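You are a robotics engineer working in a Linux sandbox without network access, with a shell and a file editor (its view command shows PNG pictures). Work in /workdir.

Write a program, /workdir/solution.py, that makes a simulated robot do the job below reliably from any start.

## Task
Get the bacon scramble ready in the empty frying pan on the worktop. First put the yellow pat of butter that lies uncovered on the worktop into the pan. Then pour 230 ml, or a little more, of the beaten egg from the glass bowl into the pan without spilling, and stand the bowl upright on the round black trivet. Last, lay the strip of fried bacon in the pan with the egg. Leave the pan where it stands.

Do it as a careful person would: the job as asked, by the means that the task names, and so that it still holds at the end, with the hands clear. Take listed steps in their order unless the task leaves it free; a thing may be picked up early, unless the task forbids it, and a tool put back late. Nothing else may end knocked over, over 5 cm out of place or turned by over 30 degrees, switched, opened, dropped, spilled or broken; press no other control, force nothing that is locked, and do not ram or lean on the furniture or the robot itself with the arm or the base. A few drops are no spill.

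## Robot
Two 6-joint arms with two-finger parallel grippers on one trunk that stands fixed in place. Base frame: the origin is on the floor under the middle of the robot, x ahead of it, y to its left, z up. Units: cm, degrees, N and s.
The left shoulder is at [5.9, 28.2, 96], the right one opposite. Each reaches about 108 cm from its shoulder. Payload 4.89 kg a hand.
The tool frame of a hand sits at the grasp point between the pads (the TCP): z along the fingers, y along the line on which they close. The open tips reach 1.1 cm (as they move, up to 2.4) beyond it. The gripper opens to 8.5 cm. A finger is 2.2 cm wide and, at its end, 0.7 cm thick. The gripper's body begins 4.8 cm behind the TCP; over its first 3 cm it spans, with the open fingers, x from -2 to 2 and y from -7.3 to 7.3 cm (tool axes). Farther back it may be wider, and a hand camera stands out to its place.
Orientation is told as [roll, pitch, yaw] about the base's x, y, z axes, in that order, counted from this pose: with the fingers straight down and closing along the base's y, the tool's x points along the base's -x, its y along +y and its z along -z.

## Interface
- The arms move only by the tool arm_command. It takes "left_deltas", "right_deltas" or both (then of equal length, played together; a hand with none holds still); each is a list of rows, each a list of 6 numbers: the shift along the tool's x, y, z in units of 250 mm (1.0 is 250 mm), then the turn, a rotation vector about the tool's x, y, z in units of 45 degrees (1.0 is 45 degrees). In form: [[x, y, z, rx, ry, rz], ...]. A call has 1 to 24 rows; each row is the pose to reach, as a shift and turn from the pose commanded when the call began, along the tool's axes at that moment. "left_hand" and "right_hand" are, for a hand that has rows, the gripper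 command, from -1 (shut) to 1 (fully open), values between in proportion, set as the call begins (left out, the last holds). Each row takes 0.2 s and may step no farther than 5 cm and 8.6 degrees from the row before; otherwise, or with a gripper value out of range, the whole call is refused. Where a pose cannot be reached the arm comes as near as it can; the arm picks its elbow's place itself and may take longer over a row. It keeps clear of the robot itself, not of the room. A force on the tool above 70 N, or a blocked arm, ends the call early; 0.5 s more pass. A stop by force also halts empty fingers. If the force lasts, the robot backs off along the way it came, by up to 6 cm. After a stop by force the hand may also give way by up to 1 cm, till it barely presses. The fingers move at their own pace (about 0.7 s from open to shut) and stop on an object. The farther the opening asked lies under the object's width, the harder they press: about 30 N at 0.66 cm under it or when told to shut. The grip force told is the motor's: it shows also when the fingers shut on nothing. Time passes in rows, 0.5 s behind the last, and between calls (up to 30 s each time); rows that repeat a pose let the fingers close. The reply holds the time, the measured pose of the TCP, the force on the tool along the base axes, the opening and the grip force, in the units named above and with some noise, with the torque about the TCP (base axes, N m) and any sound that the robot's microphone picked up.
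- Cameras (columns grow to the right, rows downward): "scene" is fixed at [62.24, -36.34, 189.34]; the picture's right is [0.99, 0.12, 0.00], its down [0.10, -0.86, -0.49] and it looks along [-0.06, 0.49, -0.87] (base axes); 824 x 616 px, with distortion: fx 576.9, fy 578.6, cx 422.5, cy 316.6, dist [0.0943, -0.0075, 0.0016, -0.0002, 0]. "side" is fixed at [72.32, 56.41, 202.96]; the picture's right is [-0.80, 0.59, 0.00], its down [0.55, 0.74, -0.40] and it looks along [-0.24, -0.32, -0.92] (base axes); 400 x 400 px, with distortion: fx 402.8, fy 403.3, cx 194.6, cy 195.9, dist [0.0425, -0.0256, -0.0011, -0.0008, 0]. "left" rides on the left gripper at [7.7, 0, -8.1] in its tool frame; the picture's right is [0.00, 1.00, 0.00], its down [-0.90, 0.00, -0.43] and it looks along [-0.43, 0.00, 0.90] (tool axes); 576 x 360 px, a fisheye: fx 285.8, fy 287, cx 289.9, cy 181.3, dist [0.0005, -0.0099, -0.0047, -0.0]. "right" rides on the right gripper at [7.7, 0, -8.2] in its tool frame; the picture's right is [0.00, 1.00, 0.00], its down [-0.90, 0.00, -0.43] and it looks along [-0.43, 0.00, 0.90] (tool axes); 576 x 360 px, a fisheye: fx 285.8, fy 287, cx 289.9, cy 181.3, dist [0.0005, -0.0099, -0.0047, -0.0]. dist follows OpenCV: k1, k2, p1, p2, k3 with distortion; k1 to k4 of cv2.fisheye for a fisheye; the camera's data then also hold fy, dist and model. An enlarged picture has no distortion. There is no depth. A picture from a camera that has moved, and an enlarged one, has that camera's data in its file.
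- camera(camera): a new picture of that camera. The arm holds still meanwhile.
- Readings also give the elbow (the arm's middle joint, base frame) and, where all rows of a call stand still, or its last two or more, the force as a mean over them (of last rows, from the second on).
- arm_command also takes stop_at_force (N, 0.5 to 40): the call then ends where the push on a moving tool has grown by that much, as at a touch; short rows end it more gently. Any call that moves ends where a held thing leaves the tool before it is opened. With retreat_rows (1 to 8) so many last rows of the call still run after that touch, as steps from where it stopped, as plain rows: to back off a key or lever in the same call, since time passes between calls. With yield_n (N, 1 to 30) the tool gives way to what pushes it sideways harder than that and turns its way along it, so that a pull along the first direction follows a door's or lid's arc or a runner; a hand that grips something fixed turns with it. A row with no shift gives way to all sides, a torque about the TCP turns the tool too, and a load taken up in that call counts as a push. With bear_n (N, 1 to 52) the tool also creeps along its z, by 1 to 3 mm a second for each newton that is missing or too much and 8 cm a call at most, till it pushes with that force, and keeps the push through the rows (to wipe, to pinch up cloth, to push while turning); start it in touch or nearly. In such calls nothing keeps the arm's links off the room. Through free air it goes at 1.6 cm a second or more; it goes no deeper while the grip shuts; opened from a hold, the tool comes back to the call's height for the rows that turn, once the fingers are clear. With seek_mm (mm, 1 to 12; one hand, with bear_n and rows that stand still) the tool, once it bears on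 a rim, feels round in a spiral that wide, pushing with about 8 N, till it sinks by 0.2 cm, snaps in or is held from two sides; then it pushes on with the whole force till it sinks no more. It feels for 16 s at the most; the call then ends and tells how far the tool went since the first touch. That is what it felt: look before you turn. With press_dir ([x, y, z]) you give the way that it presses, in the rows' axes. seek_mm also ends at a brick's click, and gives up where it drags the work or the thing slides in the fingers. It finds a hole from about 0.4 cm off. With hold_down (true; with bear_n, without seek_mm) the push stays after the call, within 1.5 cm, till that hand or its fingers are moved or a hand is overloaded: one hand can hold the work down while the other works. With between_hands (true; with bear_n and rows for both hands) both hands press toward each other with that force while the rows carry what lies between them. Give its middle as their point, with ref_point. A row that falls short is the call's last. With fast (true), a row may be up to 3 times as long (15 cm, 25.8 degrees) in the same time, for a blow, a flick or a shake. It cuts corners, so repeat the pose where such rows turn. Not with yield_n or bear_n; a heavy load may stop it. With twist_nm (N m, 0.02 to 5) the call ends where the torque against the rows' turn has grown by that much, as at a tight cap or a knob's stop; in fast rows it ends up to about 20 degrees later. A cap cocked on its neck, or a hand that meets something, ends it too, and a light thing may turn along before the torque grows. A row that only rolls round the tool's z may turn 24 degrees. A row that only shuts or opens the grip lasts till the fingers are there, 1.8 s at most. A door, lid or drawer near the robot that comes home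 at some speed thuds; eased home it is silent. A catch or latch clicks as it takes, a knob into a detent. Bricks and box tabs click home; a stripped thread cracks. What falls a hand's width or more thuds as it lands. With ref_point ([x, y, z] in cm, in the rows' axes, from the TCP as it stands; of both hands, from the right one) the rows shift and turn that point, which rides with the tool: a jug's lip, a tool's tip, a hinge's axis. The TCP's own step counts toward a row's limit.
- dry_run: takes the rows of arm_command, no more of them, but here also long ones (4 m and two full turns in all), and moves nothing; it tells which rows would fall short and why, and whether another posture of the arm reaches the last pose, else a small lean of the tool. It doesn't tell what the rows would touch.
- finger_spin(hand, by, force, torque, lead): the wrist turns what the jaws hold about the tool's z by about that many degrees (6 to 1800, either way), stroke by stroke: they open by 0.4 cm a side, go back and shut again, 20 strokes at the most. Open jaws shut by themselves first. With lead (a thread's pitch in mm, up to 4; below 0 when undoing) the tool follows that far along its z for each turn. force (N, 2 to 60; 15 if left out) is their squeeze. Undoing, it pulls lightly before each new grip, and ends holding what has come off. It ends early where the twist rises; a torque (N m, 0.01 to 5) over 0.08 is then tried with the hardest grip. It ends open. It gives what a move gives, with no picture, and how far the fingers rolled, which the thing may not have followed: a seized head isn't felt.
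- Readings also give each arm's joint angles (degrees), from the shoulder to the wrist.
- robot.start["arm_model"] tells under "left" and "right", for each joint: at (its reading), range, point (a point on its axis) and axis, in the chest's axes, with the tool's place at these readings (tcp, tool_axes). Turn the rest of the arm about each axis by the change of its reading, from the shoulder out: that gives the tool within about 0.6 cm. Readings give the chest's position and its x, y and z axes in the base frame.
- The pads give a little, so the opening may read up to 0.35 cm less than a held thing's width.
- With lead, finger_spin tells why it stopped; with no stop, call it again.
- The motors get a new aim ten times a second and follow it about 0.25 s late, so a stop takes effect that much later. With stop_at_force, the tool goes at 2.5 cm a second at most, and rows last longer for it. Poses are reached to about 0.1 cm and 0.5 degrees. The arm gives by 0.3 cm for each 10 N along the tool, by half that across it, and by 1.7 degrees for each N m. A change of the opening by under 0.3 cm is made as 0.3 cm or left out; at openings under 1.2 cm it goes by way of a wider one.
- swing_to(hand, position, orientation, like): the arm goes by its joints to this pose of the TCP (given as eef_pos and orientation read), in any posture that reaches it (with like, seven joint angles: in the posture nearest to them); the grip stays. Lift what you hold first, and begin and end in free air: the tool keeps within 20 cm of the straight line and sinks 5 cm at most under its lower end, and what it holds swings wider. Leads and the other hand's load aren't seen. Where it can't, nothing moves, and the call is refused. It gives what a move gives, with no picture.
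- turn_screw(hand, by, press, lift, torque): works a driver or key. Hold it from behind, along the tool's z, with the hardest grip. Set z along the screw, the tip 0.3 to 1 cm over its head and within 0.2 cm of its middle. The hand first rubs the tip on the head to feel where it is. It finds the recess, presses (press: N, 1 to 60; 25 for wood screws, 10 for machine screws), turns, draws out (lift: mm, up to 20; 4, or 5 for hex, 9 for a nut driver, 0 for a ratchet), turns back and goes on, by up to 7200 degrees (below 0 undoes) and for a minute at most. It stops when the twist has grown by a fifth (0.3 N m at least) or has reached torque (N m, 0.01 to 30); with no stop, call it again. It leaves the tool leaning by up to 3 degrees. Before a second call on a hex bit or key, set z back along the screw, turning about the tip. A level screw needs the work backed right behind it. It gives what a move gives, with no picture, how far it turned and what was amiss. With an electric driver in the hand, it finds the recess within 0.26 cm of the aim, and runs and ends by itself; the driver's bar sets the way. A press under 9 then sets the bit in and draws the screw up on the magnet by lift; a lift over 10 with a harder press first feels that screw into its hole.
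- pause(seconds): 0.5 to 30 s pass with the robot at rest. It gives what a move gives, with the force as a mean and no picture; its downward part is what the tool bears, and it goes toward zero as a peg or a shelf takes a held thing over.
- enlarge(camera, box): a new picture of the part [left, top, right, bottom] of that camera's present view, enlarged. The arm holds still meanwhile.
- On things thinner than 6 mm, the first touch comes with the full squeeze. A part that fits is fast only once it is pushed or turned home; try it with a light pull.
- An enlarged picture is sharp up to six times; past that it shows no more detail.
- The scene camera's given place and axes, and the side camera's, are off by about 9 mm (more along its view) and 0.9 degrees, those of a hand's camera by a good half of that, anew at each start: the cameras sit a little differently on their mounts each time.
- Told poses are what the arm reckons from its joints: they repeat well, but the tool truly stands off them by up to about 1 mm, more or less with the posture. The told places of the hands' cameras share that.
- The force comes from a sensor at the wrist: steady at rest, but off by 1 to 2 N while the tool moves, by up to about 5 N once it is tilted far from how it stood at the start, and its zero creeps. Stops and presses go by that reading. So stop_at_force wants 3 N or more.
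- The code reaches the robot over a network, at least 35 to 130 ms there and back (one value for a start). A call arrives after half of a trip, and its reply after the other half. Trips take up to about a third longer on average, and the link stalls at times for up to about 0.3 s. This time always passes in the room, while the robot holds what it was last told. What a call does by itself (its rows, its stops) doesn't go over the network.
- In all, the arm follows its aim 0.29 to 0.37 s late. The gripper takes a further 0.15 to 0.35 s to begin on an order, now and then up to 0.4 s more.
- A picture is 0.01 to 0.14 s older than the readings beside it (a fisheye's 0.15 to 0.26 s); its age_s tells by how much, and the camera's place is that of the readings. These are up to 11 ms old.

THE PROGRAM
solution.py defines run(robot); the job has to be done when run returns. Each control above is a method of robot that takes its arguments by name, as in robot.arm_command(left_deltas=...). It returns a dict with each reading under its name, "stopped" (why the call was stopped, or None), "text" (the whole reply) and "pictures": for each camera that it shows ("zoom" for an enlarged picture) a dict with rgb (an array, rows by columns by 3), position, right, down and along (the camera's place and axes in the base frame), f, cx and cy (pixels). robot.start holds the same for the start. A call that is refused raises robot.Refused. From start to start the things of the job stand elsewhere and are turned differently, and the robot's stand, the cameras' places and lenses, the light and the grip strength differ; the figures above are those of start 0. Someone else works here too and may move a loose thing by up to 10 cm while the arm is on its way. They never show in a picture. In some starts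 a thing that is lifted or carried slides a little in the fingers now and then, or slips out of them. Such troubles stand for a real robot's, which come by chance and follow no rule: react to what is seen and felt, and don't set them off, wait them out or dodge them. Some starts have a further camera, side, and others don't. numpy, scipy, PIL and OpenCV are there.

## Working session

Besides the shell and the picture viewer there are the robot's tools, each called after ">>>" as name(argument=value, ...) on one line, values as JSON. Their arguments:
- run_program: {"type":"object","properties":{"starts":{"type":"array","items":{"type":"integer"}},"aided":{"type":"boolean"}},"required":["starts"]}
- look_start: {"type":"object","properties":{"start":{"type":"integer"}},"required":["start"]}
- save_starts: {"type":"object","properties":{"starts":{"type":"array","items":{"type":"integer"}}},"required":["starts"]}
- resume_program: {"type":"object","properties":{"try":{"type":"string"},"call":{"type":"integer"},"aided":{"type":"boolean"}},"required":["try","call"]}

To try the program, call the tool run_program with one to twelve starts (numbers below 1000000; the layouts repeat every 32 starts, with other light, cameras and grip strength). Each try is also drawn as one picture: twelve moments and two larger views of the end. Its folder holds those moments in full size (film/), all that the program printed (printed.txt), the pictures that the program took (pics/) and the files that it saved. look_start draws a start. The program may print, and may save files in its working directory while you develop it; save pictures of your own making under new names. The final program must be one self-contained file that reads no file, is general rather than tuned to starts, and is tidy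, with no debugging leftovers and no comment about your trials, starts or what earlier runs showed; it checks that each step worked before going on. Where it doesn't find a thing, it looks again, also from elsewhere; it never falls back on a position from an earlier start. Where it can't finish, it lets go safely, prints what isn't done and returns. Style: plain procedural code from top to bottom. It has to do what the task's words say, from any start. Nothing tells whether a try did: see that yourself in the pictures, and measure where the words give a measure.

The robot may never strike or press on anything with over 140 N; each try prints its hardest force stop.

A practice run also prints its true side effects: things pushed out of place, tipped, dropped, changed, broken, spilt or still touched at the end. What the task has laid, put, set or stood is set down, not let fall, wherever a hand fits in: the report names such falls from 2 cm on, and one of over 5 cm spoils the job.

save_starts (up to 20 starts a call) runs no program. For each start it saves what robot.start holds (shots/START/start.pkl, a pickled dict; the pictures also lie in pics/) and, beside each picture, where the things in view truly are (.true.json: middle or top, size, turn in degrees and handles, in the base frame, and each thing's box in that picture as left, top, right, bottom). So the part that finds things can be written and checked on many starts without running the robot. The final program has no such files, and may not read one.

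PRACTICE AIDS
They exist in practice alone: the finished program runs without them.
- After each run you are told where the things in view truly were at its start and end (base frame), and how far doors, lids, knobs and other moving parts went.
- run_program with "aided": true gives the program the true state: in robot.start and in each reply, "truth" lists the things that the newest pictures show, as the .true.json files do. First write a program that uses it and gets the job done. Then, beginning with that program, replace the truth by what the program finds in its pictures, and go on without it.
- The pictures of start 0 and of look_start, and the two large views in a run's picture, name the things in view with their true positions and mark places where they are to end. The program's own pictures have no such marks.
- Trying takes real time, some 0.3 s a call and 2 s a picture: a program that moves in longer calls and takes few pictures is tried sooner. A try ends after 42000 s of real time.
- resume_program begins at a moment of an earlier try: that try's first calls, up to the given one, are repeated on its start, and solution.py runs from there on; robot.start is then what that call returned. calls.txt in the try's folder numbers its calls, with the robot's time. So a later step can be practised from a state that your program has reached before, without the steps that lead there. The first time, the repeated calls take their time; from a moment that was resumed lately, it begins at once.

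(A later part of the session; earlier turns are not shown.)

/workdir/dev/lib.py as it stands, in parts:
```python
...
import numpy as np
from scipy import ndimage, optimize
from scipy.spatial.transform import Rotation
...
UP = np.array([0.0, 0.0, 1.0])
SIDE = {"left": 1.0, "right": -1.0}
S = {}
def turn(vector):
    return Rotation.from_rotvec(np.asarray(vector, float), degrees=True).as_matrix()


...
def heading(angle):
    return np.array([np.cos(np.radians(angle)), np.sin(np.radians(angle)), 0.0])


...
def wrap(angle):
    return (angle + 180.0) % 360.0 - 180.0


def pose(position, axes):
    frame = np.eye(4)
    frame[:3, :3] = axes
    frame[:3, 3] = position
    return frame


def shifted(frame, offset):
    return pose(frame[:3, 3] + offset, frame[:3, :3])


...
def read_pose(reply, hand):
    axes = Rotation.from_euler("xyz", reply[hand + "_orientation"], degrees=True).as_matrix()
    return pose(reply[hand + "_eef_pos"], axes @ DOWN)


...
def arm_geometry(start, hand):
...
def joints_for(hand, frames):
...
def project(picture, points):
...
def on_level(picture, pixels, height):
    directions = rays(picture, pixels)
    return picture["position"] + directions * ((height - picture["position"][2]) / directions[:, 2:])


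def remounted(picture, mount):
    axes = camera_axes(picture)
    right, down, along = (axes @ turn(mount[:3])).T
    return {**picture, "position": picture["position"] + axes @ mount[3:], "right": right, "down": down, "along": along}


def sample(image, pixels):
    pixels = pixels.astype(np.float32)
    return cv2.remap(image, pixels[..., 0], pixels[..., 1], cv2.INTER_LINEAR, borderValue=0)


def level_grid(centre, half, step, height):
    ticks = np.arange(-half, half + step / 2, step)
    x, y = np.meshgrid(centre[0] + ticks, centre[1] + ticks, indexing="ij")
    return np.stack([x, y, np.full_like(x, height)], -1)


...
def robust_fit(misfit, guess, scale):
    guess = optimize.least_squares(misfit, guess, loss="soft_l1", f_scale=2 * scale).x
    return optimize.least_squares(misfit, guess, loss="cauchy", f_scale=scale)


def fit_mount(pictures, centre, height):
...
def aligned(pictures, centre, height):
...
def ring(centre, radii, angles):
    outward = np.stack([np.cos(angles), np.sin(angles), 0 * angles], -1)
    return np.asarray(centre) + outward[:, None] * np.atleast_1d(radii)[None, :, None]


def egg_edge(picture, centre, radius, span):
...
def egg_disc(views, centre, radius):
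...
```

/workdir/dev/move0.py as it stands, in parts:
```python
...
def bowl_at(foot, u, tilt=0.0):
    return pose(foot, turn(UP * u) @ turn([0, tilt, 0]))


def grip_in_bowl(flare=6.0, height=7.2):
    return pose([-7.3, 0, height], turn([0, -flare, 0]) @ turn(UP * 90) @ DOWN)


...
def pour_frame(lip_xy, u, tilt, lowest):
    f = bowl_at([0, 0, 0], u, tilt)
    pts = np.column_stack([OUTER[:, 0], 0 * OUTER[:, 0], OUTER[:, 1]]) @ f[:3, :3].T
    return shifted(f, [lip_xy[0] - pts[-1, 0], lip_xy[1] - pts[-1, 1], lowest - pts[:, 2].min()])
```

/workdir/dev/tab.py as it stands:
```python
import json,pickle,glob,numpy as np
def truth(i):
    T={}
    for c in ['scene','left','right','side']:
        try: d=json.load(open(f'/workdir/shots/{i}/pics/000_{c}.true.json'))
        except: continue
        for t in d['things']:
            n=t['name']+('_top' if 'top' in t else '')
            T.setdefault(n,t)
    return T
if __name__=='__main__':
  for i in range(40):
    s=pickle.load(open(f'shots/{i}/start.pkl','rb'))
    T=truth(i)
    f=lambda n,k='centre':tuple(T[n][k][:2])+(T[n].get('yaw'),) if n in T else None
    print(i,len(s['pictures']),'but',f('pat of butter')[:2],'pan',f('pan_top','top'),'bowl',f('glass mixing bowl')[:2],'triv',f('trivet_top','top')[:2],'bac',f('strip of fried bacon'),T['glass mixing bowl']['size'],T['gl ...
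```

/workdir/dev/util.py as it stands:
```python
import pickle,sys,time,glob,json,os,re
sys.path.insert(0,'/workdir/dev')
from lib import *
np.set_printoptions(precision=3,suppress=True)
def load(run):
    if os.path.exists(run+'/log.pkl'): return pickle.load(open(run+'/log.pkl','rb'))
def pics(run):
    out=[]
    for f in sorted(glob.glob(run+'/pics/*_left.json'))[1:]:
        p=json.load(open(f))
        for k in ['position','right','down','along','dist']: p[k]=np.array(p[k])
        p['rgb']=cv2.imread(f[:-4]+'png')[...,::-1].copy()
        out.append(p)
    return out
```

View /workdir/dev/m0.jpg

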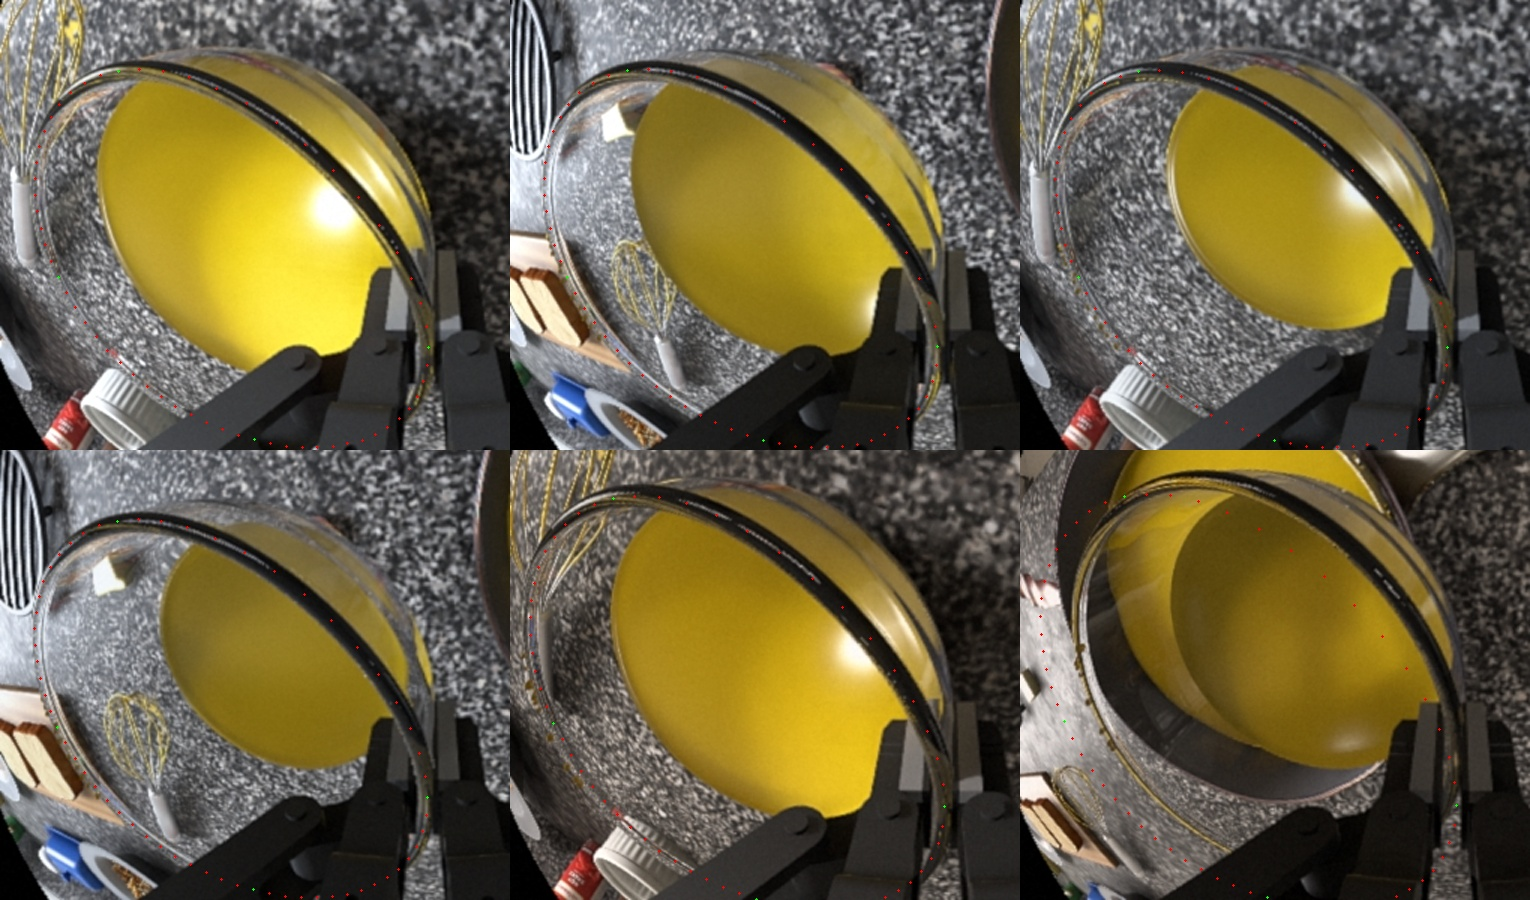

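```bash
cd /workdir/dev && cat > hold.py <<'EOF'


BOWL_LEVELS = np.array([0.0, 0.70, 1.25, 1.79, 2.55, 3.20, 3.95, 7.5])
BOWL_RADII = np.array([5.0, 6.01, 6.32, 6.61, 6.93, 7.05, 7.12, 7.3])


def placed(frame, points):
    return np.asarray(points) @ frame[:3, :3].T + frame[:3, 3]


def rim_darkness(view, shade, bowl):
    rim = placed(bowl, ring([0, 0, 7.3], 7.5, np.radians(np.arange(-160, -39, 2.5)))[:, 0])
    sideways = np.cross(np.gradient(rim, axis=0), rim - view["position"])
    sideways /= np.linalg.norm(sideways, axis=1, keepdims=True)
    across = sample(shade, project(view, rim[:, None] + sideways[:, None] * np.array([-0.32, -0.09, 0, 0.09, 0.32])[:, None]))
    return np.mean(np.tanh(np.minimum(across[:, 0], across[:, 4]) - across[:, 1:4].mean(1)))


def bowl_in_view(view, expected):
    grey = cv2.cvtColor(view["rgb"], cv2.COLOR_RGB2GRAY).astype(np.float32)
    shade = cv2.GaussianBlur(np.log(grey + 10), (0, 0), 1.0)

    def frame(values):
        return expected @ pose([-7.3, 0, -values[0]], turn([0, 0, values[1]])) @ pose([7.3 + values[2], 0, 0], np.eye(3))

    def cost(values):
        return -rim_darkness(view, shade, frame(values))

    starts = [(slide, swing, 0.0) for slide in np.arange(-0.6, 3.7, 0.12) for swing in (-4, -2, 0, 2, 4)]
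    best = min(starts, key=cost)
    fit = optimize.minimize(cost, best, method="Nelder-Mead", options={"initial_simplex": best + np.vstack([np.zeros(3), np.diag([0.1, 1, 0.1])]), "xatol": 0.005})
    return frame(fit.x), fit.x, -fit.fun
EOF
cat > a11.py <<'EOF'
from util import *
exec(open('move0.py').read()); exec(open('hold.py').read())
M={'007_start11':[-0.137,0.192,0.44,0.328,-0.543,-0.936],'007_start29':[0.215,-0.007,-0.365,0.091,-0.26,0.04],'007_start0':[-0.07,0.288,0.26,0.202,-0.63,0.06]}
G=grip_in_bowl(5.5,6.4)
for run in M:
    L=load('../runs/'+run)
    for t,c,p,r in L:
        if c=='left' and re.match('closed|check|lost|tilt',t):
            v=remounted(p,np.array(M[run])); B=read_pose(r,'left')@np.linalg.inv(G)
            t0=time.time(); F,x,s=bowl_in_view(v,B); dt=time.time()-t0
            out=''
            if not t.startswith('tilt'):
                best=None
                for h in np.arange(0.6,4.4,0.2):
                    e=egg_edge(v,placed(F,[0,0,h]),np.interp(h,BOWL_LEVELS,BOWL_RADII),0.3)
                    if best is None or len(e)>best[0]: best=(len(e),h,e)
                e=best[2]
                q=on_level(v,e,F[2,3]+best[1]); a=np.degrees(np.arctan2(*((q-F[:3,3])@F[:3,:3])[:,[1,0]].T))
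                e=e[(a>-30)&(a<110)]
                f=robust_fit(lambda h:np.linalg.norm(on_level(v,e,placed(F,[0,0,h[0]])[2])-placed(F,[0,0,h[0]]),axis=1)-np.interp(h[0],BOWL_LEVELS,BOWL_RADII),[best[1]],0.03)
                out='h %.3f n %d res %.3f'%(f.x[0],len(e),np.median(abs(f.fun)))
            print(run[4:],t,x,'score %.2f'%s,out)
EOF
python3 a11.py
```

```text
start11 closed0 [ 0.102 -0.384  0.027] score 0.48 h 4.105 n 56 res 0.020
start11 tilt0:44 [ 0.011 -0.086 -0.002] score 0.65 
start11 check0 [ 0.07  -0.054 -0.012] score 0.57 h 2.709 n 55 res 0.063
start11 closed1 [ 0.054 -0.237 -0.077] score 0.53 h 2.703 n 63 res 0.026
start11 tilt1:55 [-0.185 -0.306 -0.16 ] score 0.68 
start11 check1 [-0.083 -0.386 -0.135] score 0.56 h 1.797 n 70 res 0.027
start11 closed2 [ 0.054  0.036 -0.055] score 0.56 h 1.873 n 70 res 0.067
start11 tilt2:66 [-0.254 -0.078 -0.162] score 0.68 
start11 check2 [ 0.09   0.06  -0.016] score 0.58 h 1.294 n 70 res 0.019
start11 closed3 [ 0.104 -0.162  0.041] score 0.54 h 1.364 n 70 res 0.023
start11 tilt3:85 [0.447 1.829 0.111] score 0.26 
start11 check3 [ 0.044  0.255 -0.04 ] score 0.57 h 0.802 n 70 res 0.034
start29 closed0 [-0.274 -1.094 -0.164] score 0.47 h 3.878 n 57 res 0.012
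start29 tilt0:40 [-0.104 -0.553  0.037] score 0.61 
start29 check0 [-0.056 -0.524  0.043] score 0.53 h 3.075 n 51 res 0.038
start29 closed1 [-0.092 -0.672 -0.028] score 0.51 h 3.073 n 61 res 0.019
start29 tilt1:52 [ 1.509 -0.848  0.067] score 0.61 
start29 lost [ 1.322 -2.992  0.048] score 0.36 h 1.750 n 24 res 0.021
start0 closed0 [-0.069 -0.717 -0.25 ] score 0.56 h 3.190 n 62 res 0.029
start0 tilt0:40 [ 0.365 -0.841  0.086] score 0.54 
start0 check0 [ 1.632 -1.479  0.169] score 0.63 h 3.125 n 67 res 0.060
start0 lost [ 2.486 -0.823  0.101] score 0.58 h 3.040 n 70 res 0.011
```

```bash
cd /workdir/dev
cat > a12.py <<'EOF'
from util import *
from tab import truth
exec(open('move0.py').read())
s=pickle.load(open('../shots/0/start.pkl','rb')); S['arms']={h:arm_geometry(s,h) for h in SIDE}
G=grip_in_bowl(5.5,6.0)
def ok(hand,fr):
    q=joints_for(hand,fr); r=S['arms'][hand]['range']
    return bool(np.all((q>r[:,0]+3)&(q<r[:,1]-3))&np.all(q[...,2]>14)),q
def rng(l): return (min(l),max(l)) if l else None
for i in range(32):
    T=truth(i); b=T['glass mixing bowl']['centre']; p=T['pan_top']['top']; t=T['trivet_top']['top']
    g=[u for u in range(-130,40,5) if ok('left',[bowl_at([b[0],b[1],z],u)@G for z in (91,100)])[0]]
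    tr=[u for u in range(-150,40,5) if ok('left',[bowl_at([t[0],t[1],z],u)@G for z in (92.8,99.5)])[0]]
    gr=[u for u in range(-100,140,5) if ok('right',[bowl_at([b[0],b[1],z],u)@G for z in (91,100)])[0]]
    pr=[]
    for u in range(-150,0,5):
        o,q=ok('left',[pour_frame(p[:2],u,a,98)@G for a in range(0,76,3)])
        if o and np.abs(np.diff(q,axis=0)).max()<9: pr.append(u)
    print(i,'grasp',rng(g),'trivet',rng(tr),'d%.0f'%np.hypot(t[0]-6,t[1]-42),'right grasp',rng(gr),'pour',rng(pr),len(pr)) if i in (0,3,4,9,10,15,19,20,22,24,25,27,31) else 0
p=truth(0)['pan_top']['top']
for u in (-110,-90,-70,-50): print(u,ok('left',[pour_frame(p[:2],u,a,98)@G for a in (0,45,60,75)])[1].round().tolist())
EOF
python3 a12.py
```

```text
0 grasp (-130, 35) trivet (-150, 30) d76 right grasp (-25, 95) pour (-150, -5) 30
3 grasp (-120, 35) trivet (-150, 30) d82 right grasp None pour (-150, -25) 26
4 grasp (-130, 35) trivet (-90, -30) d93 right grasp (-45, 95) pour (-150, -45) 22
9 grasp (-130, 35) trivet (-150, 20) d83 right grasp (-25, 105) pour (-150, -5) 30
10 grasp (-130, 35) trivet (-95, -25) d93 right grasp (-40, 105) pour (-150, -35) 24
15 grasp (-130, 35) trivet None d96 right grasp (-25, 95) pour (-150, -35) 24
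19 grasp (-130, 35) trivet (-80, -50) d94 right grasp (-80, 135) pour (-150, -5) 30
20 grasp (-115, 35) trivet (-150, 30) d70 right grasp None pour (-150, -5) 30
22 grasp (-130, 35) trivet (-75, -50) d95 right grasp (-25, 95) pour (-150, -35) 24
24 grasp (-105, 35) trivet (-100, -15) d92 right grasp None pour (-150, -5) 30
25 grasp (-130, 35) trivet (-100, -25) d92 right grasp (-55, 130) pour (-150, -5) 30
27 grasp (-130, 35) trivet (-120, 0) d89 right grasp (-25, 95) pour (-150, -45) 22
31 grasp (-130, 35) trivet (-150, 25) d67 right grasp (-40, 105) pour (-150, -5) 30
-110 [[-23.0, 20.0, 81.0, 97.0, 86.0, -43.0], [-6.0, 11.0, 96.0, 127.0, 125.0, -32.0], [1.0, 12.0, 101.0, 138.0, 140.0, -31.0], [8.0, 16.0, 106.0, 152.0, 156.0, -32.0]]
-90 [[-26.0, 12.0, 91.0, 101.0, 85.0, -26.0], [-5.0, 11.0, 92.0, 107.0, 129.0, -7.0], [2.0, 14.0, 92.0, 103.0, 144.0, 3.0], [8.0, 18.0, 90.0, 88.0, 158.0, 22.0]]
-70 [[-28.0, 4.0, 101.0, 104.0, 85.0, -8.0], [-6.0, 12.0, 86.0, 87.0, 128.0, 18.0], [1.0, 19.0, 80.0, 71.0, 139.0, 33.0], [6.0, 28.0, 70.0, 47.0, 147.0, 55.0]]
-50 [[-28.0, -3.0, 109.0, 107.0, 85.0, 13.0], [-6.0, 14.0, 80.0, 70.0, 122.0, 41.0], [-1.0, 24.0, 68.0, 51.0, 129.0, 55.0], [3.0, 37.0, 54.0, 29.0, 133.0, 70.0]]
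```

```bash
cd /workdir/dev && cat > a13.py <<'EOF'
from util import *
from tab import truth
rows={}
crops=[]
for i in range(40):
    s=pickle.load(open(f'../shots/{i}/start.pkl','rb')); T=truth(i)
    for c in ['left','right','scene']:
        p=s['pictures'][c]; hsv=cv2.cvtColor(p['rgb'].astype(np.float32)/255,cv2.COLOR_RGB2HSV)
        d=json.load(open(f'../shots/{i}/pics/000_{c}.true.json'))
        for t in d['things']:
            if 'top' in t or t['name'] not in ('pat of butter','strip of fried bacon','glass mixing bowl'): continue
            l,tp,r,b=t['box']; 
            if l<0 or tp<0 or r>=hsv.shape[1] or b>=hsv.shape[0]: continue
            reg=hsv[tp:b+1,l:r+1].reshape(-1,3)
            reg=reg[reg[:,2]>0.2]
            if len(reg)<20: continue
            top=reg[np.argsort(-reg[:,1]*reg[:,2])[:max(5,len(reg)//(4 if 'bacon' not in t['name'] else 8))]]
            m=np.median(top,0); m[0]=np.median(wrap(top[:,0]))
            rows.setdefault((t['name'][-6:],c=='scene'),[]).append(m)
            if 'bacon' in t['name'] or 'butter' in t['name']:
                cx,cy=(l+r)//2,(tp+b)//2; h=max(r-l,b-tp)//2+5
                cr=p['rgb'][max(cy-h,0):cy+h,max(cx-h,0):cx+h]
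                crops.append((t['name'][-6:],c=='scene',m[1],cv2.resize(cr,(96,96),interpolation=cv2.INTER_CUBIC)))
        med=np.median(p['rgb'].reshape(-1,3),0); rows.setdefault(('cast',c=='scene'),[]).append(med/med.mean())
for k,v in rows.items(): print(k,len(v),np.percentile(v,[0,5,50,95,100],axis=0).T.round(2).tolist())
out=[]
for n in ('butter',' bacon'):
    for sc in (False,True):
        l=sorted([c for c in crops if c[0]==n and c[1]==sc],key=lambda c:c[2]); idx=list(range(9))+list(np.linspace(10,len(l)-1,5).astype(int))
        out.append(np.hstack([l[k][3] for k in idx]))
cv2.imwrite('m0.jpg',np.vstack(out)[...,::-1])
EOF
python3 a13.py
```

```text
('butter', False) 80 [[44.21, 46.11, 53.09, 60.96, 65.58], [0.17, 0.18, 0.3, 0.39, 0.41], [0.36, 0.82, 0.95, 1.0, 1.0]]
('g bowl', False) 78 [[41.87, 44.53, 48.45, 52.15, 60.0], [0.44, 0.62, 0.81, 0.87, 0.9], [0.45, 0.53, 0.72, 0.93, 1.0]]
(' bacon', False) 80 [[13.58, 17.27, 20.4, 23.89, 25.86], [0.12, 0.45, 0.57, 0.64, 0.68], [0.46, 0.53, 0.63, 0.76, 0.8]]
('cast', False) 80 [[0.97, 0.99, 1.05, 1.1, 1.1], [0.98, 0.99, 1.0, 1.02, 1.02], [0.9, 0.9, 0.95, 1.01, 1.04]]
('butter', True) 40 [[44.1, 45.39, 51.57, 56.89, 59.25], [0.17, 0.19, 0.34, 0.45, 0.47], [0.25, 0.28, 0.91, 1.0, 1.0]]
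('g bowl', True) 40 [[47.76, 48.09, 50.44, 52.63, 53.43], [0.73, 0.8, 0.89, 0.92, 0.95], [0.55, 0.67, 0.83, 0.94, 0.96]]
(' bacon', True) 40 [[11.3, 11.6, 19.88, 22.95, 24.71], [0.32, 0.33, 0.58, 0.64, 0.65], [0.37, 0.46, 0.58, 0.72, 0.76]]
('cast', True) 40 [[0.95, 0.99, 1.03, 1.08, 1.1], [0.98, 0.99, 1.01, 1.03, 1.05], [0.87, 0.9, 0.96, 1.02, 1.03]]
```

View /workdir/dev/m0.jpg

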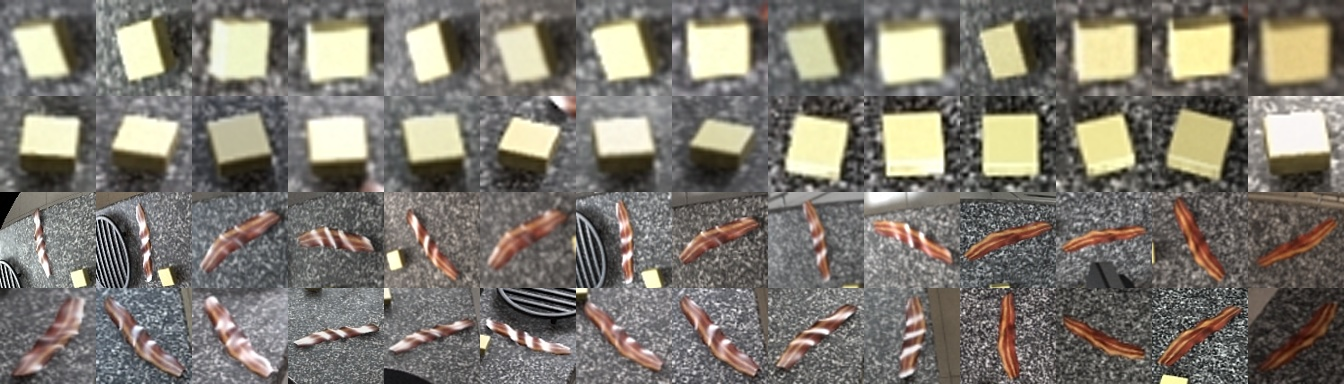

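```bash
cd /workdir/dev && cat > see.py <<'EOF'


def blur(image, sigma):
    return cv2.GaussianBlur(image, (0, 0), sigma)


def chart(view, centre, half, step, height):
    """The picture as seen from above on one level, scaled so that the worktop's grey is 1."""
    grid = level_grid(centre, half, step, height)
    rgb = sample(view["rgb"], project(view, grid)).astype(np.float32)
    light = rgb.mean(2)
    plain = (light > 25) & (np.ptp(rgb, axis=2) < 0.3 * light)
    grey = rgb[plain].mean(0) if plain.sum() > 100 else np.full(3, 100, np.float32)
    return grid, rgb / grey


def edge_field(colour, step):
    """Edge directions as doubled angles, each of length 1 at most."""
    shade = blur(np.log(colour.mean(2) + 0.15), 0.1 / step)
    slope = (cv2.Sobel(shade, -1, 0, 1) + 1j * cv2.Sobel(shade, -1, 1, 0)) / (8 * step)
    return slope ** 2 / (np.abs(slope) ** 2 + 0.04)


def ring_filter(image, step, inner, outer, radial=False):
    ticks = np.arange(-int(outer / step), int(outer / step) + 1) * step
    offset = ticks[:, None] + 1j * ticks
    kernel = (np.abs(offset) >= inner) & (np.abs(offset) <= outer)
    return signal.fftconvolve(image, kernel * (np.exp(-2j * np.angle(offset)) if radial else 1) / kernel.sum(), "same")


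def peak(grid, score, angle=0.0):
    best = np.unravel_index(np.argmax(score), score.shape)
    return {"score": float(score[best]), "at": grid[best], "angle": float(np.broadcast_to(angle, score.shape)[best])}


def spot_pan(view, centre, half, step):
    grid, colour = chart(view, centre, half, step, S["top"] + PAN_HEIGHT)
    field = edge_field(colour, step)
    rim = ring_filter(field, step, PAN_RADIUS - 0.45, PAN_RADIUS + 0.05, radial=True).real
    rough = ring_filter(np.abs(field), step, 0, PAN_RADIUS - 2)
    return peak(grid, rim * np.clip(2.0 - 3.0 * rough, 0, 1))


def spot_trivet(view, centre, half, step):
    grid, colour = chart(view, centre, half, step, S["top"] + TRIVET_HEIGHT)
    field = edge_field(colour, step)
    rim = ring_filter(field, step, TRIVET_RADIUS - 1.0, TRIVET_RADIUS + 0.1, radial=True).real
    bars = np.abs(ring_filter(field, step, 0, TRIVET_RADIUS - 1.5))
    return peak(grid, np.sqrt(np.maximum(rim, 0) * bars))


def yellow_share(colour):
    return (colour[..., :2].min(2) - colour[..., 2]) / (colour.max(2) + 0.1)


def best_blob(grid, mask, step, rate):
    found = {"score": 0.0, "at": grid[0, 0], "angle": 0.0}
    for outline in cv2.findContours(mask.astype(np.uint8), cv2.RETR_EXTERNAL, cv2.CHAIN_APPROX_NONE)[0]:
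        area = cv2.contourArea(outline) * step ** 2
        if area > 4:
            (column, row), sides, angle = cv2.minAreaRect(outline)
            score = rate(area, min(sides) * step, max(sides) * step)
            if score > found["score"]:
                found = {"score": score, "at": grid[0, 0] + [row * step, column * step, 0], "angle": -angle}
    return found


def spot_bowl(view, centre, half, step):
    grid, colour = chart(view, centre, half, step, S["top"] + 3.0)
    mask = ndimage.binary_opening(yellow_share(blur(colour, 0.2 / step)) > 0.45, iterations=int(0.9 / step))
    return best_blob(grid, mask, step, lambda area, short, long: min(area / 120, 1, (210 / area) ** 3) * area / (np.pi / 4 * long ** 2))


def spot_butter(view, centre, half, step):
    grid, colour = chart(view, centre, half, step, S["top"] + BUTTER[2])
    colour = blur(colour, 0.08 / step)
    yellow = (yellow_share(colour) > 0.1) & (colour[..., 0] - colour[..., 1] < colour[..., 1] - colour[..., 2]) & (colour.max(2) > 0.8)
    mask = ndimage.binary_opening(yellow, np.ones((3, 3)), iterations=max(1, int(0.3 / step)))
    return best_blob(grid, mask, step, lambda area, short, long: area / (short * long) * np.exp(-abs(np.log(short / BUTTER[0])) - abs(np.log(long / BUTTER[1]))))


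def spot_bacon(view, centre, half, step):
    grid, colour = chart(view, centre, half, step, S["top"] + BACON[2])
    colour = blur(colour, 0.1 / step)
    red = np.clip((colour[..., 0] - colour[..., 1] - 0.06) / 0.15, 0, 1)
    ticks = np.arange(-int(12 / step), int(12 / step) + 1) * step
    scores, angles = [], np.arange(0, 180, 10)
    for angle in angles:
        offset = (ticks[:, None] + 1j * ticks) * np.exp(-1j * np.radians(angle))
        along, across = np.abs(offset.real), np.abs(offset.imag)
        strip = (along < BACON[0] / 2 - 0.8) & (across < 1.1)
        around = ((along > BACON[0] / 2 + 0.7) | (across > 2.3)) & (along < BACON[0] / 2 + 3) & (across < 4.5)
        scores.append(signal.fftconvolve(red, strip / strip.sum() - 2.5 * around / around.sum(), "same"))
    return peak(grid, np.max(scores, 0), angles[np.argmax(scores, 0)])
EOF
python3 - <<'EOF'
import re
s=open('/workdir/dev/calib.py').read()
s=s.replace('''    ticks = np.arange(-half, half + step / 2, step)
    x, y = np.meshgrid(centre[0] + ticks, centre[1] + ticks, indexing="ij")''','''    ticks = [middle + np.arange(-size, size + step / 2, step) for middle, size in zip(centre, np.broadcast_to(half, 2))]
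    x, y = np.meshgrid(*ticks, indexing="ij")''')
open('/workdir/dev/calib.py','w').write(s)
s=open('/workdir/dev/base.py').read()
s=s.replace('ndimage, optimize','ndimage, optimize, signal').replace('S = {}\n','''PAN_RADIUS, PAN_HEIGHT, PAN_FLOOR = 13.1, 4.8, 0.4
TRIVET_RADIUS, TRIVET_HEIGHT = 9.0, 1.8
BUTTER = (3.3, 3.3, 1.4)
BACON = (15.6, 3.4, 0.6)
S = {}
''')
open('/workdir/dev/base.py','w').write(s)
EOF
cat base.py calib.py see.py > lib.py
cat > t1.py <<'EOF'
from util import *
from tab import truth
S['top']=91.0
D={'pan':(spot_pan,'pan_top','top'),'trivet':(spot_trivet,'trivet_top','top'),'bowl':(spot_bowl,'glass mixing bowl','centre'),'butter':(spot_butter,'pat of butter','centre'),'bacon':(spot_bacon,'strip of fried bacon','centre')}
names=sys.argv[1].split(',')
for n in names:
    f,tn,key=D[n]; good={};bad={}; t0=time.time(); best=[]
    for i in range(40):
        s=pickle.load(open(f'../shots/{i}/start.pkl','rb')); T=truth(i); res=[]
        for c in ['left','right','scene']:
            r=f(s['pictures'][c],[64,5],[34,62],0.25); e=np.linalg.norm(r['at'][:2]-T[tn][key][:2])
            (good if e<4.5 else bad).setdefault(c,[]).append((r['score'],i,r['at'][:2].round().tolist(),e)); res.append((r['score'],e,i))
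        best.append(max(res))
    print(n,'time %.2f'%((time.time()-t0)/120),'best wrong',[b[2] for b in best if b[1]>4.5],'min best %.2f'%min(best)[0])
    for c in ['left','right','scene']:
        g=good.get(c,[]); print('  ',c,len(g),np.percentile([x[0] for x in g],[0,10,50,100]).round(2) if g else '', 'bad',[(round(x[0],2),x[1],x[2]) for x in sorted(bad.get(c,[]))[::-1][:3]])
EOF
python3 t1.py pan,trivet,bowl,butter,bacon
```

```text
pan time 0.04 best wrong [] min best 0.52
   left 39 [0.32 0.43 0.6  0.76] bad [(0.53, 20, [75.0, -53.0])]
   right 40 [0.29 0.39 0.49 0.69] bad []
   scene 39 [0.42 0.48 0.59 0.85] bad [(0.35, 36, [72.0, 34.0])]
trivet time 0.04 best wrong [] min best 0.42
   left 37 [0.39 0.49 0.59 0.76] bad [(0.22, 9, [89.0, 56.0]), (0.22, 28, [90.0, 56.0]), (0.22, 15, [93.0, 52.0])]
   right 40 [0.33 0.41 0.48 0.65] bad []
   scene 39 [0.26 0.32 0.47 0.78] bad [(0.5, 24, [57.0, -30.0])]
bowl time 0.03 best wrong [] min best 0.78
   left 37 [0.14 0.18 0.82 0.99] bad [(0.07, 16, [81.0, 9.0]), (0.05, 30, [73.0, 15.0]), (0.04, 18, [73.0, 20.0])]
   right 29 [0.09 0.13 0.46 0.94] bad [(0.11, 36, [83.0, 4.0]), (0.11, 26, [76.0, 14.0]), (0.08, 10, [76.0, 10.0])]
   scene 40 [0.75 0.79 0.91 1.  ] bad []
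butter time 0.04 best wrong [] min best 0.58
   left 35 [0.53 0.57 0.66 0.85] bad [(np.float64(0.42), 3, [85.0, -25.0]), (np.float64(0.31), 2, [96.0, 57.0]), (np.float64(0.18), 16, [71.0, -25.0])]
   right 39 [0.26 0.51 0.6  0.77] bad [(np.float64(0.49), 20, [96.0, -18.0])]
   scene 33 [0.53 0.57 0.62 0.79] bad [(np.float64(0.47), 33, [33.0, -55.0]), (np.float64(0.44), 24, [75.0, -9.0]), (np.float64(0.41), 19, [71.0, -10.0])]
bacon time 0.08 best wrong [] min best 0.94
   left 40 [0.52 0.9  0.97 1.  ] bad []
   right 40 [0.92 0.96 0.97 1.  ] bad []
   scene 39 [0.64 0.73 0.96 1.  ] bad [(0.51, 19, [97.0, -32.0])]
```

```bash
cd /workdir/dev
cat > a14.py <<'EOF'
from util import *
exec(open('move0.py').read()); exec(open('hold.py').read())
hs=np.linspace(0,7.5,751); V=np.cumsum(np.pi*np.interp(hs,BOWL_LEVELS,BOWL_RADII)**2*0.01)
vol=lambda h:np.interp(h,hs,V)
print(-np.diff(vol([3.935,2.547,1.78,1.245,0.704])),vol(3.95)-vol(2.85))
for run in ['007_start11','007_start29']:
    L=load('../runs/'+run); prev=None
    for t,c,p,r in L:
        if c=='torque':
            R=np.array(r['rows']); F=R[:,6:9].mean(0); z=r['tool'][:3,2]
            Ts=R[:,3:6]+np.cross(0.14*z,R[:,:3]); T=Ts.mean(0)
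            B=r['tool']@np.linalg.inv(grip_in_bowl(5.5,6.4)); arm=(B[:3,3]-(r['tool'][:3,3]-14*z))/100
            lever=np.cross(arm,[0,0,-1]); w=T@lever/(lever@lever)
            print(run[4:],t,'Fz %.2f'%F[2],'w from torque %.2f +- %.2f'%(w,Ts.std(0).mean()/5/np.linalg.norm(lever)),'' if prev is None else 'dF %.0f g dT %.0f g'%((F[2]-prev[0])/9.81e-3,(prev[1]-w)/9.81e-3))
            prev=(F[2],w)
EOF
python3 a14.py
```

```text
[216.158 110.44   70.231  64.663] 172.45660703085582
start11 before0 Fz -8.34 w from torque 8.95 +- 0.01 
start11 after0 Fz -6.09 w from torque 6.68 +- 0.01 dF 230 g dT 231 g
start11 before1 Fz -6.11 w from torque 7.02 +- 0.01 dF -2 g dT -35 g
start11 after1 Fz -5.64 w from torque 5.86 +- 0.01 dF 48 g dT 118 g
start11 before2 Fz -5.17 w from torque 5.69 +- 0.01 dF 47 g dT 18 g
start11 after2 Fz -4.43 w from torque 5.10 +- 0.01 dF 76 g dT 60 g
start11 before3 Fz -4.59 w from torque 5.16 +- 0.01 dF -16 g dT -6 g
start11 after3 Fz -3.54 w from torque 4.33 +- 0.01 dF 106 g dT 85 g
start29 before0 Fz -8.18 w from torque 8.89 +- 0.01 
start29 after0 Fz -6.48 w from torque 7.39 +- 0.01 dF 174 g dT 154 g
start29 before1 Fz -6.49 w from torque 7.32 +- 0.01 dF -1 g dT 6 g
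```

```bash
cd /workdir/dev && cat > a15.py <<'EOF'
from util import *
L=load('../runs/007_start29')
mount,H,n,res=fit_mount([p for t,c,p,_ in L if t=='calib'],[52,10],91.0)
ims=[]
for k in (0,1):
    P=[remounted(p,mount) for t,c,p,_ in L if t==f'bowl{k}' and c=='left']
    V=aligned(P,[78,10],H); print(S['align'][2]); d,_,_=egg_disc(V,[78,10,94],7)
    print([ [x for x in r['truth'] if 'bowl' in x['name']][0]['centre'] for t,c,p,r in L if t==f'bowl{k}' and c=='left'], [p['position'] for p in P])
    row=[]
    for v in V:
        g=level_grid(d[:2],9,0.05,d[2]); im=sample(v['rgb'],project(v,g))[...,::-1].copy(); row.append(im)
    ims.append(np.hstack(row))
cv2.imwrite('m0.jpg',np.vstack(ims))
EOF
python3 a15.py
```

```text
[[ 0.914  0.027  0.006  0.001 -0.002 -0.01 ]
 [ 0.899  0.029  0.005 -0.011 -0.005  0.014]
 [ 0.933  0.01   0.005  0.009  0.006 -0.004]]
[[78.0, 10.0, 94.8], [78.0, 10.0, 94.8], [78.0, 10.0, 94.8]] [array([ 71.787,  10.09 , 114.006]), array([ 72.367,  10.56 , 113.965]), array([ 72.407,  10.49 , 113.904])]
[[ 0.11   0.042  0.034  0.018 -0.001  0.001]
 [ 0.109  0.055 -0.001 -0.009  0.004 -0.011]
 [ 0.101  0.064 -0.007 -0.009 -0.003  0.01 ]]
[[78.0, 10.0, 94.8], [78.0, 10.0, 94.8], [78.0, 10.0, 94.8]] [array([ 71.827,  10.051, 114.056]), array([ 72.327,  10.501, 113.955]), array([ 72.427,  10.52 , 113.964])]
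```

View /workdir/dev/m0.jpg

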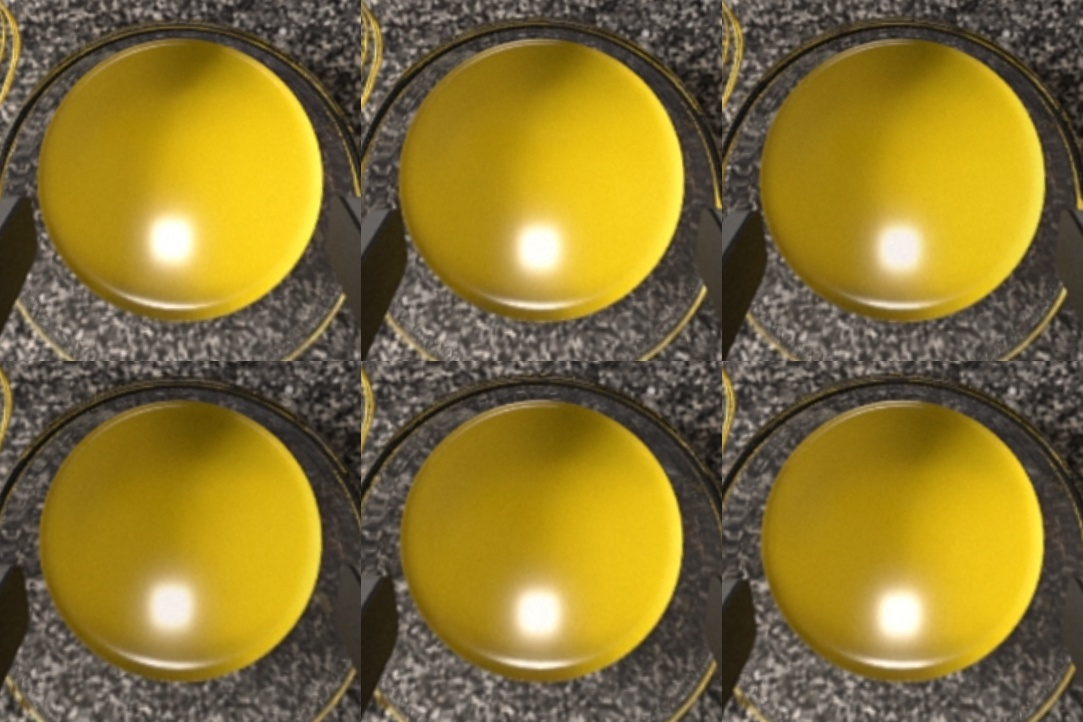

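```bash
cd /workdir/dev && cat > a16.py <<'EOF'
from util import *
from tab import truth
def gap(c,yaw,circ,hx,hy):
    d=turn(-UP*yaw)@np.array([circ[0]-c[0],circ[1]-c[1],0]); return np.hypot(max(abs(d[0])-hx,0),max(abs(d[1])-hy,0))-circ[2]
for i in range(32):
    T=truth(i); b=T['strip of fried bacon']; c=b['centre']; t=T['trivet_top']['top']; p=T['pan_top']['top']; bu=T['pat of butter']['centre']; bw=T['glass mixing bowl']['centre']
    h=np.array(T['frying pan']['handles'][0][:2])-p[:2]; h/=np.linalg.norm(h)
    g1=gap(c,b['yaw'],(t[0],t[1],7.7),2,6.8); g2=gap(c,b['yaw'],(p[0],p[1],13.1),2,4.5); g3=min(gap(c,b['yaw'],(*(p[:2]+h*r),1.3),2,6.8) for r in range(14,33))
    g4=[min(gap(bu,y,(*(np.array(c[:2])+heading(b['yaw'])[:2]*s),1.7),1.1,3.1) for s in range(-6,7)) for y in (6,96)]
    g5=[gap(bu,y,(t[0],t[1],9),1.1,3.1) for y in (6,96)]
    g6=gap(bu,6,(bw[0],bw[1],7.7),2,6.8)
    if min(g1,g2,g3)<4 or min(g4+g5)<1.5: print(i,'bacon',c[:2],b['yaw'],'bowl-on-trivet %.1f pan %.1f handle %.1f'%(g1,g2,g3),'| butter fingers: bacon',np.round(g4,1),'trivet',np.round(g5,1),'bowl %.1f'%g6)
print({(tuple(truth(i)['strip of fried bacon']['size']),tuple(truth(i)['pat of butter']['size']),truth(i)['pat of butter']['yaw']) for i in range(40)})
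EOF
python3 a16.py
```

```text
0 bacon [51.6, 8.8] -47.0 bowl-on-trivet 14.0 pan 13.3 handle 33.7 | butter fingers: bacon [-0.   1.8] trivet [7.2 8.4] bowl 11.3
3 bacon [46.7, 35.8] 89.0 bowl-on-trivet 47.4 pan 3.8 handle 20.5 | butter fingers: bacon [22.3 23.7] trivet [14. 16.] bowl 17.0
4 bacon [47.8, -2.3] -46.0 bowl-on-trivet 23.8 pan 20.2 handle 42.2 | butter fingers: bacon [3.4 1.4] trivet [22.4 23.9] bowl 11.3
5 bacon [46.4, -9.7] -6.0 bowl-on-trivet -1.1 pan 31.6 handle 54.8 | butter fingers: bacon [0.4 2. ] trivet [6.8 8.1] bowl 20.6
7 bacon [57.9, 6.1] 63.0 bowl-on-trivet 17.3 pan 11.8 handle 19.1 | butter fingers: bacon [1.4 3.2] trivet [5.1 5.6] bowl 11.3
21 bacon [54.3, 1.4] -174.0 bowl-on-trivet 10.8 pan 11.9 handle 35.1 | butter fingers: bacon [1.4 3.4] trivet [6.8 7.5] bowl 11.3Traceback (most recent call last):
  File "/workdir/dev/a16.py", line 13, in <module>
    print({(tuple(truth(i)['strip of fried bacon']['size']),tuple(truth(i)['pat of butter']['size']),truth(i)['pat of butter']['yaw']) for i in range(40)})
                                                                  ~~~~~~~~~~~~~~~~~~~~~~~~~^^^^^^^^
KeyError: 'size'
```

```bash
cd /workdir/dev && cat > a17.py <<'EOF'
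from util import *
exec(open('move0.py').read()); exec(open('hold.py').read())
def kept(tilt,head,floor):
    z=np.arange(floor,7.5,0.01); r=np.interp(z,BOWL_LEVELS,BOWL_RADII); t=np.radians(tilt)
    d=np.clip(((z-7.5)/np.tan(t)+7.3-head/np.sin(t))/r,-1,1)
    return (r*r*(np.arccos(d)-d*np.sqrt(1-d*d))).sum()*0.01
def vol(h,floor):
    z=np.linspace(floor,h,200); return np.trapezoid(np.pi*np.interp(z,BOWL_LEVELS,BOWL_RADII)**2,z)
D=np.array([[44,2.547],[55,1.78],[66,1.245],[85,0.704],[42,2.78],[52,2.04],[62,1.5],[55,1.8],[66,1.29],[80,0.84]])
f=optimize.least_squares(lambda v:[kept(t,*v)-vol(h,v[1]) for t,h in D],[0.3,0.45],diff_step=0.05); print(f.x,f.fun.round(),vol(3.95,f.x[1]),vol(3.16,f.x[1]))
M={'007_start11':[-0.137,0.192,0.44,0.328,-0.543,-0.936],'007_start29':[0.215,-0.007,-0.365,0.091,-0.26,0.04],'007_start0':[-0.07,0.288,0.26,0.202,-0.63,0.06]}
G=grip_in_bowl(5.5,6.4)
for run in M:
    L=load('../runs/'+run)
    for t,c,p,r in L:
        if c=='left' and re.match('closed|check|lost|tilt',t):
            v=remounted(p,np.array(M[run])); B=read_pose(r,'left')@np.linalg.inv(G)
            shade=blur(np.log(v['rgb'].mean(2,dtype=np.float32)+10),1.0)
            sl=np.arange(-0.8,4,0.05); sc=[rim_darkness(v,shade,shifted(B,-B[:3,2]*s)) for s in sl]
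            tr=[x for x in r['truth'] if 'bowl' in x['name']][0]
            d=B[:3,:3].T@(np.array(tr['centre'])-B[:3,3])-[0,0,3.75]
            print('%s %.2f(%.1f) s%.2f'%(t,sl[np.argmax(sc)],-d[2],max(sc)), ('tilt %.1f/%s'%(np.degrees(np.arccos(B[2,2])),tr['tilt']) if 'tilt' in t else ''),end=' | ')
    print()
EOF
python3 a17.py
```

```text
[0.582 0.566] [ 4.  6.  5. -0. -5. -5. -5.  3. -1. -3.] 478.8362374311084 354.3216741201587
closed0 0.10(-0.1) s0.45  | tilt0:44 0.05(0.0) s0.62 tilt 43.9/44 | check0 0.10(-0.0) s0.56  | closed1 0.10(-0.1) s0.51  | tilt1:55 0.00(0.0) s0.64 tilt 54.9/55 | check1 0.15(0.0) s0.53  | closed2 0.10(-0.1) s0.54  | tilt2:66 -0.10(0.0) s0.65 tilt 66.1/66 | check2 0.10(0.0) s0.56  | closed3 0.10(-0.1) s0.52  | tilt3:85 0.00(0.0) s0.24 tilt 85.1/85 | check3 0.05(-0.0) s0.54  | 
closed0 0.15(-0.1) s0.36  | tilt0:40 -0.20(0.1) s0.51 tilt 40.1/40 | check0 -0.10(-0.0) s0.49  | closed1 -0.05(-0.0) s0.45  | tilt1:52 1.45(1.8) s0.50 tilt 52.4/52 | lost 1.90(2.1) s0.21  | 
closed0 0.20(-0.1) s0.49  | tilt0:40 0.40(0.0) s0.42 tilt 39.8/40 | check0 1.60(1.3) s0.15  | lost 2.35(2.3) s0.45  | 
```

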